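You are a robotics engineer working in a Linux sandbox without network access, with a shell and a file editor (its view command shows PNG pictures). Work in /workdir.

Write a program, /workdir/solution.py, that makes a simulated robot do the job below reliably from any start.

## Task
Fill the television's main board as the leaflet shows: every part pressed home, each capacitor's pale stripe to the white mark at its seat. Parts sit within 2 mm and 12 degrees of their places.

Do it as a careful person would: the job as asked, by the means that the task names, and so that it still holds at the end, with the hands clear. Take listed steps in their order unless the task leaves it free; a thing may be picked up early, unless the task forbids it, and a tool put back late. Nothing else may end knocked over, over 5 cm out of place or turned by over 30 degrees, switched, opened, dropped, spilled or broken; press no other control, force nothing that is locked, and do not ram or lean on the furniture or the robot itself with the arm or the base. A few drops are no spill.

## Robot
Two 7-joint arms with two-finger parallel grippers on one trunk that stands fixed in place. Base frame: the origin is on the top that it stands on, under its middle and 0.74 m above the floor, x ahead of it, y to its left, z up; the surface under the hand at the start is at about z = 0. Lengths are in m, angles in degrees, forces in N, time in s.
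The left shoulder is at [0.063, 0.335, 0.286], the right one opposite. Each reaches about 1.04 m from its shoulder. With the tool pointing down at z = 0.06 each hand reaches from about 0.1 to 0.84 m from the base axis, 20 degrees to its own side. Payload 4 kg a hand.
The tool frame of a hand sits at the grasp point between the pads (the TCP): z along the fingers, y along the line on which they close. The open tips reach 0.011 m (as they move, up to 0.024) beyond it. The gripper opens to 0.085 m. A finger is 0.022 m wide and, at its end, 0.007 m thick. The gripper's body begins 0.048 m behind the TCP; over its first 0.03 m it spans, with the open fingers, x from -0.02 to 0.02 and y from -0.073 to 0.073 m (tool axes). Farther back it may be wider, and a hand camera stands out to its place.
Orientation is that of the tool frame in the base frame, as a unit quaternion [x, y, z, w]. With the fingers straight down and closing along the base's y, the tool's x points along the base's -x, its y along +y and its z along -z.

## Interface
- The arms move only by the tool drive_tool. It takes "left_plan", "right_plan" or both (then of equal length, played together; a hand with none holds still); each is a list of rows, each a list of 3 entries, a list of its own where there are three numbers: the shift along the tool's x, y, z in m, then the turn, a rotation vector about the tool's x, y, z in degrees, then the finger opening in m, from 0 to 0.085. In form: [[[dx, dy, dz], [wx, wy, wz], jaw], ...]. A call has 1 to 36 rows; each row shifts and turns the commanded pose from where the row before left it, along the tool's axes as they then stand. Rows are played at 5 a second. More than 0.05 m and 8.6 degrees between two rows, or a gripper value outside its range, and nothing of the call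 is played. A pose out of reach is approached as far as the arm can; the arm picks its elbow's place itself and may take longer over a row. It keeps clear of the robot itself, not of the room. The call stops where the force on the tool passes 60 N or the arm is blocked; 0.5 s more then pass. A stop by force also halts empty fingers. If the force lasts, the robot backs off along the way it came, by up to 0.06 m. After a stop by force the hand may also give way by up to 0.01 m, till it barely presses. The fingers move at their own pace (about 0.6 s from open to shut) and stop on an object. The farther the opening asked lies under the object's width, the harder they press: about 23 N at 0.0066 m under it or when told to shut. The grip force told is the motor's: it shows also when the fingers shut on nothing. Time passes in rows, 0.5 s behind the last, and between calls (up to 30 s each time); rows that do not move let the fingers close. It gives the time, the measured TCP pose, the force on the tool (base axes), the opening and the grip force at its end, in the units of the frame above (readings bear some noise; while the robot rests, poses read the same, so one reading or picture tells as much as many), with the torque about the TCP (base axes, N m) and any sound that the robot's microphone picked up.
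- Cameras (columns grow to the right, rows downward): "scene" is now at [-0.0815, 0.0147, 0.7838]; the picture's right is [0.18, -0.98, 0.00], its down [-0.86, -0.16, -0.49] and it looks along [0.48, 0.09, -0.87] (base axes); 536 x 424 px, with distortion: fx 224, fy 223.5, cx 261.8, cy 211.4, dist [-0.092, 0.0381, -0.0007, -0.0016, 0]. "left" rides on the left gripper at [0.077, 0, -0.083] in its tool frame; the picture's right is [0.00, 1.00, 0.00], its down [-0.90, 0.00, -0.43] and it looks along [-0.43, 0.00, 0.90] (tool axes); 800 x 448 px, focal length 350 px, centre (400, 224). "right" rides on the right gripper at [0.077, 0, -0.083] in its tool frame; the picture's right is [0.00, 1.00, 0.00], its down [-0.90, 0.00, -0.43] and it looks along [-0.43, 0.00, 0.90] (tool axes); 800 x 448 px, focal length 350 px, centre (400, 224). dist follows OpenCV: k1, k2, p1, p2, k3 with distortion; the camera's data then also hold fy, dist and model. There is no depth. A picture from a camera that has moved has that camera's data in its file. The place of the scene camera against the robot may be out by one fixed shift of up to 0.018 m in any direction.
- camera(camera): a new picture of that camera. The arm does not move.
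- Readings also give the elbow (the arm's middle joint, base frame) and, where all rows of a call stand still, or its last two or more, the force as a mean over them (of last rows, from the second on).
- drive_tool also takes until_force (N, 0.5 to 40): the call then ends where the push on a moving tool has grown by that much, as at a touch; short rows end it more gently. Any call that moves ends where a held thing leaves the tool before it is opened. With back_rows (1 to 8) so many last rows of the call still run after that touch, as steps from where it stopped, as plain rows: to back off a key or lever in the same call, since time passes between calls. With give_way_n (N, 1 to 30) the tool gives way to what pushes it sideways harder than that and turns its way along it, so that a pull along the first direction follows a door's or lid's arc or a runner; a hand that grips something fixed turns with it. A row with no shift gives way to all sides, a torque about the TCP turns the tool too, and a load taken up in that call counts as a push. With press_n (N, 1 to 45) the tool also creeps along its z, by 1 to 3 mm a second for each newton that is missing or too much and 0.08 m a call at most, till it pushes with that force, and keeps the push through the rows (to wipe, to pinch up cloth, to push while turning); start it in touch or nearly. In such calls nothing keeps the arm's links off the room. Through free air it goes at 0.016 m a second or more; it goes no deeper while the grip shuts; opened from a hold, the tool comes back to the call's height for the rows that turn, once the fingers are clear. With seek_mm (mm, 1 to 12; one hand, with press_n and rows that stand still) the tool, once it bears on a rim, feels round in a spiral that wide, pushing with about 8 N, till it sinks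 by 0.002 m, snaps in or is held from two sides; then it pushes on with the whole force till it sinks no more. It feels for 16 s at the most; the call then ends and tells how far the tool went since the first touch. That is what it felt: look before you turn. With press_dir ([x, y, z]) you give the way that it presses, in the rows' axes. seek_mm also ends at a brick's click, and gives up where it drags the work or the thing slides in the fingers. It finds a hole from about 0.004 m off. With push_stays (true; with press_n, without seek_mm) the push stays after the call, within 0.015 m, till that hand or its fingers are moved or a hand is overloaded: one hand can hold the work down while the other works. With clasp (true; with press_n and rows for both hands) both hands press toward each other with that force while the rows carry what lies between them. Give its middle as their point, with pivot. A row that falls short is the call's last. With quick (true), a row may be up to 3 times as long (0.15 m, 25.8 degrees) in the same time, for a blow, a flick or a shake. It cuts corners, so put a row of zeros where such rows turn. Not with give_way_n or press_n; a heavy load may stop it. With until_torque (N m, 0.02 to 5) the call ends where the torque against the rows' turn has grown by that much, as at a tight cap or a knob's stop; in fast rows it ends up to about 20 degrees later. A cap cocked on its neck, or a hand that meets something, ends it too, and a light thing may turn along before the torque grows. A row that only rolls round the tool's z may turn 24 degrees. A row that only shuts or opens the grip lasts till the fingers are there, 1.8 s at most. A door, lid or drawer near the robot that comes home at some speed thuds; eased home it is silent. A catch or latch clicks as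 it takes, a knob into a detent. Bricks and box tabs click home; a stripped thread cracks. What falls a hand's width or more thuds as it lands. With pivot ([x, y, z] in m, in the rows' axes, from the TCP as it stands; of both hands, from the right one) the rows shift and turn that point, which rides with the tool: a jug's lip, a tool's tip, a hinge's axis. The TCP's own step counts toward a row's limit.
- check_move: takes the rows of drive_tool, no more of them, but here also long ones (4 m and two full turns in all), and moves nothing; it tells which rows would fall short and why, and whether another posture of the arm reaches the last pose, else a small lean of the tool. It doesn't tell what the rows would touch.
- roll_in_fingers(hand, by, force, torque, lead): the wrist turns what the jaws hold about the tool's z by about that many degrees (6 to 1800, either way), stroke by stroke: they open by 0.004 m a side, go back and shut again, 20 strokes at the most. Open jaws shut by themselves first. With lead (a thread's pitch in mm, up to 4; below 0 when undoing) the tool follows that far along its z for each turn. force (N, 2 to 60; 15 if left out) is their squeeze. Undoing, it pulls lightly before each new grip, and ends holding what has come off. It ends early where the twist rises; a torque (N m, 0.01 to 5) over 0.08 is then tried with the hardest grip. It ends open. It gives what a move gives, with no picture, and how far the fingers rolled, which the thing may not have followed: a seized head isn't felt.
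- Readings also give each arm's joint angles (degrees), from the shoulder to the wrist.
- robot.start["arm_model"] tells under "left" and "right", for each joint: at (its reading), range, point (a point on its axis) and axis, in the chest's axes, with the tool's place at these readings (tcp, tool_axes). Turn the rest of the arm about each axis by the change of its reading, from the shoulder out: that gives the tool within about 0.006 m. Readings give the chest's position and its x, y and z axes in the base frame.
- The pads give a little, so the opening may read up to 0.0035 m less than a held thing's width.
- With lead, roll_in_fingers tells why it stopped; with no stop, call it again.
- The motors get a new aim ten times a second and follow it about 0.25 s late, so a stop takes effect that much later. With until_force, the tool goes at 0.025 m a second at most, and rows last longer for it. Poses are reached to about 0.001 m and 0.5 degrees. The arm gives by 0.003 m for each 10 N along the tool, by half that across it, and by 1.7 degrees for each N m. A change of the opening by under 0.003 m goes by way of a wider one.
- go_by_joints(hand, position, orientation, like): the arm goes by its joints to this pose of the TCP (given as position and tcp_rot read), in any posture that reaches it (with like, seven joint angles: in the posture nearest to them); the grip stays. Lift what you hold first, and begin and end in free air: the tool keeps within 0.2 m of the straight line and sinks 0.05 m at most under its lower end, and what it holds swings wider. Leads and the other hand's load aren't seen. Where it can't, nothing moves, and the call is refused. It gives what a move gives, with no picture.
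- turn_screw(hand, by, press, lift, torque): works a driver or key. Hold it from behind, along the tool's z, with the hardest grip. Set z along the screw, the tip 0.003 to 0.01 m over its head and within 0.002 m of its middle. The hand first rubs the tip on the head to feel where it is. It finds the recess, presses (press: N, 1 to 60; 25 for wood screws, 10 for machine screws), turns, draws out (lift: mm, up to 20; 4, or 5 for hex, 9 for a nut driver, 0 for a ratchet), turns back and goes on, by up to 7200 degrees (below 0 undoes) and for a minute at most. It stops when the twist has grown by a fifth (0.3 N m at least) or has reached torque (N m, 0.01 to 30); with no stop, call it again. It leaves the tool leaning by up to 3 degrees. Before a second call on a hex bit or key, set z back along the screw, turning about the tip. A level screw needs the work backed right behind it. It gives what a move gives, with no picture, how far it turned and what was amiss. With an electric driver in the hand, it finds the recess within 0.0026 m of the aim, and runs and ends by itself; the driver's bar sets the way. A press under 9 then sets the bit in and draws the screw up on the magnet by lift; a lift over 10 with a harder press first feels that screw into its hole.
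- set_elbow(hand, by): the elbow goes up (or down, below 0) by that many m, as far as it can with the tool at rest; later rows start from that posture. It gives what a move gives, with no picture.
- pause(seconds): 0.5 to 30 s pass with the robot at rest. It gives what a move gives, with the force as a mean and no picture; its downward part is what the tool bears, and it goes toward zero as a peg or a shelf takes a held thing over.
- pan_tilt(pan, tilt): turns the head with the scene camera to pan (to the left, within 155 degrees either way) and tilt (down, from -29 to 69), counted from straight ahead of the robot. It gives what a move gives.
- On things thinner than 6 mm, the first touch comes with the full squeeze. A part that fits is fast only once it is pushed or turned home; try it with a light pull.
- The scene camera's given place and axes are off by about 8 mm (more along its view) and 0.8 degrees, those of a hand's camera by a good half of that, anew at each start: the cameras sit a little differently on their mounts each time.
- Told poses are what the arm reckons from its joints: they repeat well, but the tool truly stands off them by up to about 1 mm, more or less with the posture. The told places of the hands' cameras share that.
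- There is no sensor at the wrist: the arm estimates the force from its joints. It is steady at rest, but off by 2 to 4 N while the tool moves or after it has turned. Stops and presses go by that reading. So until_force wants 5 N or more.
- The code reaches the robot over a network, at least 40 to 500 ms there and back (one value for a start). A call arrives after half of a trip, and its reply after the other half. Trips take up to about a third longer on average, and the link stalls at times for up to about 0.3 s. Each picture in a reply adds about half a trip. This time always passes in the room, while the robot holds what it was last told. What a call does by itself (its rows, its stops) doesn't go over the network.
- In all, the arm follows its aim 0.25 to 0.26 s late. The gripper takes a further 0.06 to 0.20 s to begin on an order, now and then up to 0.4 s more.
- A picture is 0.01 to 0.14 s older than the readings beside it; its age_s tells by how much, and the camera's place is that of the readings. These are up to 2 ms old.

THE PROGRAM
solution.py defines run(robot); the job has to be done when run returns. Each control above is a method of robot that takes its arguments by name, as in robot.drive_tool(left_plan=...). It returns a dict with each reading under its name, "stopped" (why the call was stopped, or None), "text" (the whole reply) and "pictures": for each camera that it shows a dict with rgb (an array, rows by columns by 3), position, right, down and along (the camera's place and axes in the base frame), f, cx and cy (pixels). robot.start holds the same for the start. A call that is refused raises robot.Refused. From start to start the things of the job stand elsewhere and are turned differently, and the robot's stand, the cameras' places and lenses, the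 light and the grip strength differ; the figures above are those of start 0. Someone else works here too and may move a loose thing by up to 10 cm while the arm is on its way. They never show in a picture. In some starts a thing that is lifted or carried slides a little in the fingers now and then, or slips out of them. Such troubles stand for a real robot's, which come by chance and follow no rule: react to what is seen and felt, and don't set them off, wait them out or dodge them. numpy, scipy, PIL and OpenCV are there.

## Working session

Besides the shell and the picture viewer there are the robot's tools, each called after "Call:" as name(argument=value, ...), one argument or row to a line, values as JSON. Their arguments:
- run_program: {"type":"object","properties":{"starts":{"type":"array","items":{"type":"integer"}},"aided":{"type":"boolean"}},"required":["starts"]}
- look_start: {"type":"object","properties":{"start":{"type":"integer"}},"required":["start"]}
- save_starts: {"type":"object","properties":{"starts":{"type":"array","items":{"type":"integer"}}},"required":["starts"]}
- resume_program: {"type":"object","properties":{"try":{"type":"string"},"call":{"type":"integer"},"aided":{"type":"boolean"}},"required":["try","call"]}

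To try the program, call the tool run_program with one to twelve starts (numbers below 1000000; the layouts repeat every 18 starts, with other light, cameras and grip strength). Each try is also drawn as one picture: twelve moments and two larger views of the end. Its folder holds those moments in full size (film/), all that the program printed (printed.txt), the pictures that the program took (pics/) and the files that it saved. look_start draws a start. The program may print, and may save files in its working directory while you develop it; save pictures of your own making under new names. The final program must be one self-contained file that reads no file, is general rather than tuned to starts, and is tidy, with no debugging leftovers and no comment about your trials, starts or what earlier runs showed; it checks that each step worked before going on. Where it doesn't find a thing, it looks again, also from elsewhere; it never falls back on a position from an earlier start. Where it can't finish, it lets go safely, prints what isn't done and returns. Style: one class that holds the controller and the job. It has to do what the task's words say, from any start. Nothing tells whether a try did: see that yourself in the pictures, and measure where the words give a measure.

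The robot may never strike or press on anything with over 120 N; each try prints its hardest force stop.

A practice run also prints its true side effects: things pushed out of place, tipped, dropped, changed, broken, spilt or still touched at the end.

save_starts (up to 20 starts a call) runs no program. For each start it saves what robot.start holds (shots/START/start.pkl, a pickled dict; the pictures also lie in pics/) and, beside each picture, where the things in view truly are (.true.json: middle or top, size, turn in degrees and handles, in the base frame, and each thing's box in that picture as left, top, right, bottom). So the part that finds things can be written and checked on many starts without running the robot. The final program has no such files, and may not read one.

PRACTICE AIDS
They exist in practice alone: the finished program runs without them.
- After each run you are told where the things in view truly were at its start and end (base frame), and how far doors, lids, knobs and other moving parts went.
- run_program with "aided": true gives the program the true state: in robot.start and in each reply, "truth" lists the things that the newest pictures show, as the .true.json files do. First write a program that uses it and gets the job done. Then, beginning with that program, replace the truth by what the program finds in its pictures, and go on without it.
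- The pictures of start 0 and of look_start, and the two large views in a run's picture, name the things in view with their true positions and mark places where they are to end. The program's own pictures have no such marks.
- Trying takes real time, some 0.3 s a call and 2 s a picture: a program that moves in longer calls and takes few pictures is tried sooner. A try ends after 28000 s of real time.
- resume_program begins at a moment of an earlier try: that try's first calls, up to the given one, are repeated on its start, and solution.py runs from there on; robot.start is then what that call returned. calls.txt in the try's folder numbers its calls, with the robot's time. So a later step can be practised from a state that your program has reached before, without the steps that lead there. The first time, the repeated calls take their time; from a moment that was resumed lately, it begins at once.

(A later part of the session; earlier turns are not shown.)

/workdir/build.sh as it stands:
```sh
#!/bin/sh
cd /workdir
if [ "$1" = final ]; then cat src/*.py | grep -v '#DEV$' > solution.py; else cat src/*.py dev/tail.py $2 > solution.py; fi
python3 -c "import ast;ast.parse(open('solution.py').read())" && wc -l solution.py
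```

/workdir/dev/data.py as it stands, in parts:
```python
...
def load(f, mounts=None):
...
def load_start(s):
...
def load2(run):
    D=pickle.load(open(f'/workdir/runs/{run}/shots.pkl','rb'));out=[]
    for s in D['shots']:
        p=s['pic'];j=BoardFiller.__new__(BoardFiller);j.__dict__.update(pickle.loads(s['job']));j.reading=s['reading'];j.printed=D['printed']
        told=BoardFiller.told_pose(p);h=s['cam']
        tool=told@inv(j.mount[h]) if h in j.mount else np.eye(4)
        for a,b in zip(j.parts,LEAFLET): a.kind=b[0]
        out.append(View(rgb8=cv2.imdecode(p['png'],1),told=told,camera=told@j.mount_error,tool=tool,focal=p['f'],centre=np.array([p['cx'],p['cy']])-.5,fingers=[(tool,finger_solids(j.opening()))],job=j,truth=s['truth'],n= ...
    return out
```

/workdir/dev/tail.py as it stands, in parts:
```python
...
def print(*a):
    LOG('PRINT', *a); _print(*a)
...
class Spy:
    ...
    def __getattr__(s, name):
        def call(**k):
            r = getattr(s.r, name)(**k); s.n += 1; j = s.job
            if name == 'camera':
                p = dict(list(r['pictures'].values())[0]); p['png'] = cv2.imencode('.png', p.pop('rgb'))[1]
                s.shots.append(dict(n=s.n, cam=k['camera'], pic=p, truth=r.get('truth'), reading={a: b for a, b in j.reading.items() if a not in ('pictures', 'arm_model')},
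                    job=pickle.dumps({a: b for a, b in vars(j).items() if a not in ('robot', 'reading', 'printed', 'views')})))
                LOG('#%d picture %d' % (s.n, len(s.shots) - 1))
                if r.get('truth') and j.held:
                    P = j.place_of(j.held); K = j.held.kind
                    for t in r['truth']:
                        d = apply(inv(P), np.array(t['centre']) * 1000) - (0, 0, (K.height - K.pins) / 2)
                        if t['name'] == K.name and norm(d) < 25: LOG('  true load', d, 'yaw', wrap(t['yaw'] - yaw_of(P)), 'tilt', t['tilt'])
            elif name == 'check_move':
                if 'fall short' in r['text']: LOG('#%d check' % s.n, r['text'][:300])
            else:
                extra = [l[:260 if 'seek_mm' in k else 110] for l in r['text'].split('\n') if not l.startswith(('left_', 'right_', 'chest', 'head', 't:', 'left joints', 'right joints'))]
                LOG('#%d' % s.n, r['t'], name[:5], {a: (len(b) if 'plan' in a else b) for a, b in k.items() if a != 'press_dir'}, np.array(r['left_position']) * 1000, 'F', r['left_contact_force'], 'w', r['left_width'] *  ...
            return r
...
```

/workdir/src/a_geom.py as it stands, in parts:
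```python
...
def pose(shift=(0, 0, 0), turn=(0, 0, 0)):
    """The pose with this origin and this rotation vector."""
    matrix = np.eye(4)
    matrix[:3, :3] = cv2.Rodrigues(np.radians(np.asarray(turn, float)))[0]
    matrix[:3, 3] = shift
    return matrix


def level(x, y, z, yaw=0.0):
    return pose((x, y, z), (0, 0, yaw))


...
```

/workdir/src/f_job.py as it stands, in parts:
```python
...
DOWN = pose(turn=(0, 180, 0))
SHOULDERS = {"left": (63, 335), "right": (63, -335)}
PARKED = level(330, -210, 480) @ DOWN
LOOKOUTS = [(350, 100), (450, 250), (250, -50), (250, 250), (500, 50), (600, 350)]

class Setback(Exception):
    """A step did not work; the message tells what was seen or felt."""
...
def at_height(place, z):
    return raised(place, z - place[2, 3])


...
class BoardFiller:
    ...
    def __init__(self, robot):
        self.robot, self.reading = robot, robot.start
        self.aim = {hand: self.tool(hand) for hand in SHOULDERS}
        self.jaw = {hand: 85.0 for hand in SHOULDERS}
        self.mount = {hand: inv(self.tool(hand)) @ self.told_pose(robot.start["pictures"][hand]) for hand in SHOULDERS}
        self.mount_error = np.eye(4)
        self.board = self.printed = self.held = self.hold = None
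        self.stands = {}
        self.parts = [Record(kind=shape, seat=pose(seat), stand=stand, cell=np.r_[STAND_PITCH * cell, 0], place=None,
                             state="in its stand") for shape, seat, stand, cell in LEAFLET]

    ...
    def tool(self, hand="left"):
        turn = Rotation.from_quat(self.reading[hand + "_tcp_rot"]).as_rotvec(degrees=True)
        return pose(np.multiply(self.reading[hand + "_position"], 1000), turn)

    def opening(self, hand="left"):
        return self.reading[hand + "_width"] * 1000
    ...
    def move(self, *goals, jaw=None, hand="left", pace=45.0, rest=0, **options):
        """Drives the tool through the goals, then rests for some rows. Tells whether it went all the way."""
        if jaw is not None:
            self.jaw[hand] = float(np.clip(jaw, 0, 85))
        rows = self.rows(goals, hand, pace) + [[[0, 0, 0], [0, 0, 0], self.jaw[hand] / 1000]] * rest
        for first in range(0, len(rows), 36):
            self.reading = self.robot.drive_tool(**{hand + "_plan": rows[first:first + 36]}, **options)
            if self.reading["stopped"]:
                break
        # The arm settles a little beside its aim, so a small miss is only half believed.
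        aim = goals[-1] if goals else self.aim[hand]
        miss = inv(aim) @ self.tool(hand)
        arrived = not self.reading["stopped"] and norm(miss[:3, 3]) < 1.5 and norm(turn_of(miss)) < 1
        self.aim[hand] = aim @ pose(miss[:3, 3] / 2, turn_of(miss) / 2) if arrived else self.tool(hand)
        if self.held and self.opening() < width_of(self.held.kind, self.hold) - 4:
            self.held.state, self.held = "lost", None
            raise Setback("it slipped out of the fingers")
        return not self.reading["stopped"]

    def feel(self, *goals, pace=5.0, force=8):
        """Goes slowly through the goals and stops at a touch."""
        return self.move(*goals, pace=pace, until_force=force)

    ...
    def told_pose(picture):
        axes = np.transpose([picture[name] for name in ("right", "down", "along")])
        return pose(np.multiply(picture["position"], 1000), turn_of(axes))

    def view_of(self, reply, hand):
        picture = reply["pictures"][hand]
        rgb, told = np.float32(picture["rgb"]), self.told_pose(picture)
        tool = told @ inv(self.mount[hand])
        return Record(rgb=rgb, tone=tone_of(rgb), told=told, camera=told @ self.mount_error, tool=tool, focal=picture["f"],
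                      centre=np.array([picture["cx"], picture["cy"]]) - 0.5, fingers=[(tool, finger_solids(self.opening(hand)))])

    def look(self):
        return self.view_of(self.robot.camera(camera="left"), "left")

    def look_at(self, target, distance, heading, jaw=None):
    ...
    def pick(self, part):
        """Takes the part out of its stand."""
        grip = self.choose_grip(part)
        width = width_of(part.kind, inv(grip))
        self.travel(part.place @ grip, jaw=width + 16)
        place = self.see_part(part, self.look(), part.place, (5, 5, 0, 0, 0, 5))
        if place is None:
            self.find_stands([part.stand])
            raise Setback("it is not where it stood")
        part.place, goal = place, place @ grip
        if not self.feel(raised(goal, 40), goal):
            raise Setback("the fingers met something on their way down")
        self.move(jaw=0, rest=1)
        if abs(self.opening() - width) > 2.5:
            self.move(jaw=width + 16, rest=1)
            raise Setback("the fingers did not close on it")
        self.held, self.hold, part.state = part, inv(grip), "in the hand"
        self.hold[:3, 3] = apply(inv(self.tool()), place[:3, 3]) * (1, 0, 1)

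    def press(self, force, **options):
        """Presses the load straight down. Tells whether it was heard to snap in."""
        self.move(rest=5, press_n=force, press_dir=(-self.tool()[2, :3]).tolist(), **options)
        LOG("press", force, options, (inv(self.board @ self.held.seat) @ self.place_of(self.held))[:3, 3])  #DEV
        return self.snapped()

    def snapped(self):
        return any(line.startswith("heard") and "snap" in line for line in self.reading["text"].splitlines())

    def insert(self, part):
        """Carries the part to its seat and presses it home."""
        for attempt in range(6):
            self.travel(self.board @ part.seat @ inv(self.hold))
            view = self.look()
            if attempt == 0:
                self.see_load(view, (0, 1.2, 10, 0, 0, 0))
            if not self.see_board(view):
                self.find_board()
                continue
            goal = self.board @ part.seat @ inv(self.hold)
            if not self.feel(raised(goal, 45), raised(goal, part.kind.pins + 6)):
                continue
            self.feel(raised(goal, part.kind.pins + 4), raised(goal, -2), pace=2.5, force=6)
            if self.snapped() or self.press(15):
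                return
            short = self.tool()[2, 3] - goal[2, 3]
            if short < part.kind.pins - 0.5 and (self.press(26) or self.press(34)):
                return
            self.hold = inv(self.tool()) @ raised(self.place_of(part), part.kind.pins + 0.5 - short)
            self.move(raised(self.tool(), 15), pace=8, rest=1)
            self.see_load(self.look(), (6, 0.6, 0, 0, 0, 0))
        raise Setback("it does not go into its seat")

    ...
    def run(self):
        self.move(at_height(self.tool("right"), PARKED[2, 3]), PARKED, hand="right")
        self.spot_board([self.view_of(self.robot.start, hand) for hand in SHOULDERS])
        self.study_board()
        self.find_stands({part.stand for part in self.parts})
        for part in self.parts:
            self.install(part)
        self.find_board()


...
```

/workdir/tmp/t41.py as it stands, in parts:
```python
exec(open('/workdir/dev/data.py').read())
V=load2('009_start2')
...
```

View /workdir/tmp/a.png

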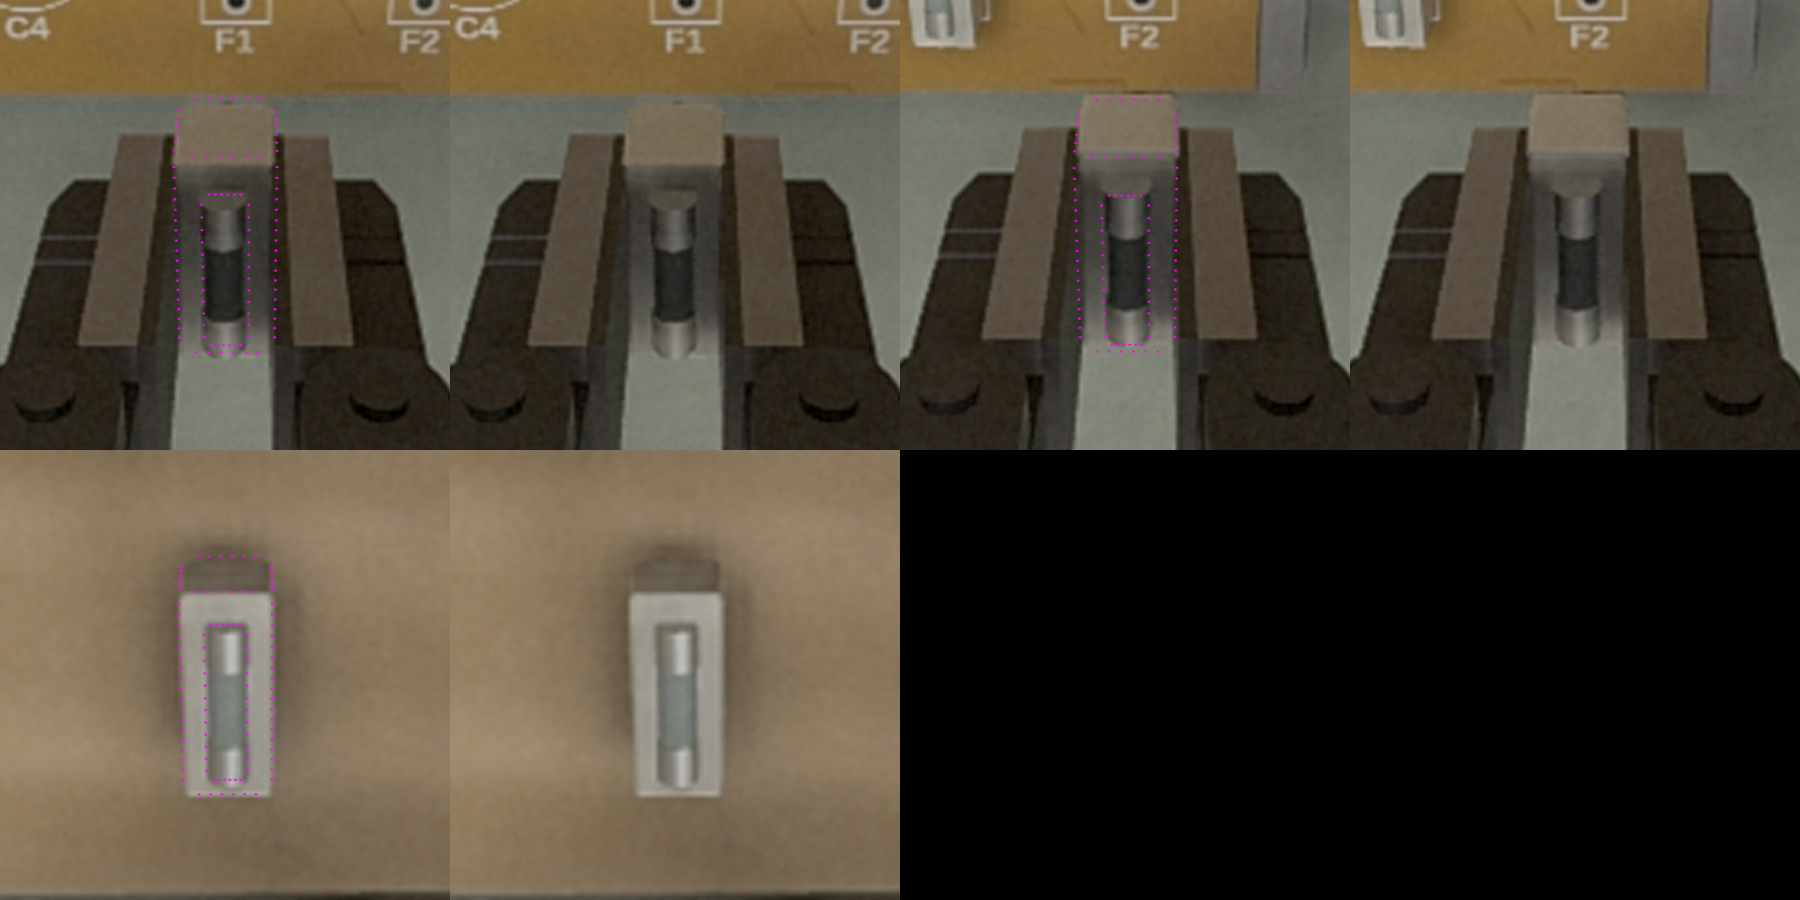

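```bash
cd /workdir && python3 - <<'E'
import re
p='src/f_job.py';s=open(p).read()
s=s.replace('''SHOULDERS = {''','''MOUNT = pose((77, 0, -82.2), (0, -25.5, 0)) @ pose(turn=(0, 0, 90))
SHOULDERS = {''')
s=s.replace('''LOOKOUTS = [''','''READY, READY_POSTURE = level(420, 250, 400) @ DOWN, [30, 20, 0, 70, 0, 90, -30]
LOOKOUTS = [''')
s=s.replace('''        self.robot, self.reading = robot, robot.start
''','''        self.robot, self.reading = robot, robot.start
        self.reading_error, self.mount_error = np.zeros(3), np.eye(4)
''')
s=s.replace('''        self.mount = {hand: inv(self.tool(hand)) @ self.told_pose(robot.start["pictures"][hand]) for hand in SHOULDERS}
        self.mount_error = np.eye(4)
''','')
s=s.replace('''1000), turn)

    def opening''','''1000) - self.reading_error, turn)

    def opening''')
s=s.replace("told @ inv(self.mount[hand])","told @ inv(MOUNT)")
s=s.replace('''        return self.view_of(self.robot.camera(camera="left"), "left")
''','''        """A new view from the left hand. The camera's told place is the standard to which the arm's readings are brought."""
        view = self.view_of(self.robot.camera(camera="left"), "left")
        self.reading_error += np.clip((self.tool() - view.tool)[:3, 3], -1.5, 1.5) / 3
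        return view
''')
s=s.replace('''            raise Setback("it slipped out of the fingers")
''','''            raise Setback("it slipped out of the fingers")
        if goals and not self.reading["stopped"] and norm(miss[:3, 3]) > 10:
            raise Setback("the arm does not reach that far")
''')
s=s.replace('''    def feel(self''','''    def get_ready(self):
        """Parks the right arm and brings the left one, high over the table, into the posture in which it works."""
        self.move(at_height(self.tool("right"), PARKED[2, 3]), PARKED, hand="right")
        self.move(at_height(self.tool(), READY[2, 3]))
        self.reading = self.robot.go_by_joints(hand="left", position=(READY[:3, 3] / 1000).tolist(), like=READY_POSTURE,
                                               orientation=Rotation.from_matrix(READY[:3, :3]).as_quat().tolist())
        self.aim["left"] = self.tool()

    def feel(self''')
s=s.replace('''        self.move(at_height(self.tool("right"), PARKED[2, 3]), PARKED, hand="right")
        self.spot_board''','''        self.get_ready()
        self.spot_board''')
s=s.replace('''            if self.snapped() or self.press(15):
                return
''','''            if self.snapped() or self.press(15):
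                return self.press(25)
''')
s=s.replace('''* (1, 0, 1)
''','''* (1, 0, 1)
        self.look()  #DEV
''')
open(p,'w').write(s)
p='dev/tail.py';s=open(p).read()
s=s.replace("'q7', r['left_joint angles'][6]","'q', np.int32(r['left_joint angles'])")
open(p,'w').write(s)
p='dev/data.py';s=open(p).read()
s=s.replace("tool=told@inv(j.mount[h]) if h in j.mount else np.eye(4)","tool=told@inv(MOUNT)\n        if not hasattr(j,'reading_error'): j.reading_error=np.zeros(3)")
open(p,'w').write(s)
E
cat > tmp/t42.py <<'E'
exec(open('/workdir/dev/data.py').read())
print(MOUNT)
for s in range(18):
    d=pickle.load(open(f'/workdir/shots/{s}/start.pkl','rb'))
    V=load_start(s)
    print(s,*[np.r_[(v.told@inv(MOUNT)-v.tool)[:3,3]] for v in V], np.int32(d['left_joint angles']), np.int32(V[0].tool[:3,3]), np.int32(d['right_joint angles']),np.int32(V[1].tool[:3,3]))
print(d['arm_model']['left'])
E
python3 tmp/t42.py
```

```text
[[  0.    -0.9   -0.43  77.  ]
 [  1.     0.     0.     0.  ]
 [  0.    -0.43   0.9  -82.2 ]
 [  0.     0.     0.     1.  ]]
0 [-0.69  0.64  0.12] [ 0.08 -0.24  0.08] [  29   23   63   98  -22   71 -140] [448 436 257] [ 41  18  -3  81   1  79 134] [375 -21 319]
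1 [-0.67 -0.26  0.23] [0.82 0.05 0.  ] [  24   15   56   88  -13   83 -148] [440 446 341] [ 47  23   0  82   0  74 132] [375  15 279]
2 [ 1.02 -0.23 -0.18] [ 0.07  0.2  -0.33] [  21   13   54   93  -10   79 -145] [417 468 324] [ 48  20   2  73   0  86 134] [376   7 349]
3 [0.74 0.36 0.25] [-0.45  0.1   0.17] [  17   20   53   97  -17   71 -139] [437 480 266] [ 37  19  -8  89   2  71 133] [374 -29 275]
4 [0.52 0.05 0.12] [-0.16 -0.06  0.13] [  22   19   57   99  -16   70 -141] [430 462 266] [ 40  18  -4  84   1  77 135] [375 -28 306]
5 [ 1.16 -0.38  0.05] [-0.    0.14  0.3 ] [  34   28   70   91  -26   79 -141] [479 410 286] [ 43  22  -2  89   1  69 133] [375  -8 253]
6 [ 1.04 -0.1  -0.05] [-0.18  0.29 -0.08] [  26   16   61   95  -14   77 -142] [420 465 306] [ 41  19  -5  83   1  76 133] [375 -17 301]
7 [-0.42 -0.47  0.17] [0.29 0.19 0.19] [   9   19   38   79  -11   85 -151] [478 459 345] [ 44  17   0  79   0  83 135] [375 -23 339]
8 [0.72 0.53 0.12] [ 0.02 -0.14  0.11] [  13   13   39   90   -8   79 -152] [437 448 327] [ 41  19  -3  84   1  76 134] [375 -21 300]
9 [ 1.12 -0.27 -0.48] [-0.42  0.21 -0.32] [  28   25   58   97  -22   70 -145] [469 414 247] [ 38  18  -7  87   2  73 134] [375 -30 287]
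10 [0.55 0.85 0.24] [-0.09 -0.29 -0.  ] [118 -30  75 102  29  86 132] [373 268 325] [ 33  15 -10  84   2  80 135] [372 -51 331]
11 [0.34 0.74 0.04] [-0.09 -0.17 -0.09] [   3   15   34   94   -9   73 -147] [432 483 291] [ 40  20  -5  88   1  71 134] [375 -20 274]
12 [-0.59  0.26  0.  ] [ 0.3  -0.33  0.1 ] [107 -35  73  96  34  94 144] [395 372 348] [ 21  27 -20  81  10  72 136] [456 -53 255]
13 [-0.79 -0.37 -0.29] [ 0.17  0.01 -0.12] [  30   28   63   90  -25   77 -143] [489 413 271] [ 38  16  -6  82   1  80 135] [374 -35 326]
14 [-0.69  0.27 -0.18] [ 0.15 -0.34 -0.33] [  -2   21   36   77  -12   85 -141] [463 533 343] [ 47  22   0  82   0  75 132] [375  14 283]
15 [-0.56 -0.24 -0.07] [ 0.61 -0.09 -0.19] [   6   32   38   73  -19   80 -148] [556 468 274] [ 46  23  -1  84   0  71 132] [375  15 262]
16 [ 0.46 -0.78  0.06] [ 0.13  0.42 -0.56] [119 -41  74  94  39  96 135] [421 342 335] [ 47  19   2  74  -1  85 134] [375   0 347]
17 [0.36 0.1  0.06] [-0.19 -0.04  0.12] [  19   15   46   87  -11   81 -152] [449 437 334] [ 47  20   1  72   0  86 133] [375   7 351]
{'at': [19.73, 15.24, 46.85, 87.84, -11.18, 81.69, -152.28], 'range': [[-175.0, 175.0], [-126.0, 126.0], [-175.0, 175.0], [2.0, 145.0], [-175.0, 175.0], [-117.0, 117.0], [-175.0, 175.0]], 'point': [[0.06, 0.33, -0.1283], [0.0618, 0.3351, 0.0], [0.116, 0.3224, 0.203], [0.1708, 0.2981, 0.4048], [0.3562, 0.3884, 0.3737], [0.4491, 0.437, 0.3586], [0.4494, 0.437, 0.1911]], 'axis': [[0.0, 0.0, -1.0], [0.3376, 0.9413, 0.0], [0.2474, -0.0887, 0.9649], [-0.4317, 0.8814, 0.1917], [0.8761, 0.4603, -0.1431], [-0.4651, 0.8852, -0.0002], [0.0014, 0.0005, -1.0]], 'slides': [False, False, False, False, False, False, False], 'tcp': [0.4496, 0.437, 0.0491], 'tool_axes': [[-1.0, 0.0, -0.0014], [0.0, 1.0, 0.0005], [0.0014, 0.0005, -1.0]]}
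```

```bash
cd /workdir && ./build.sh dev
```

```text
885 solution.py
```

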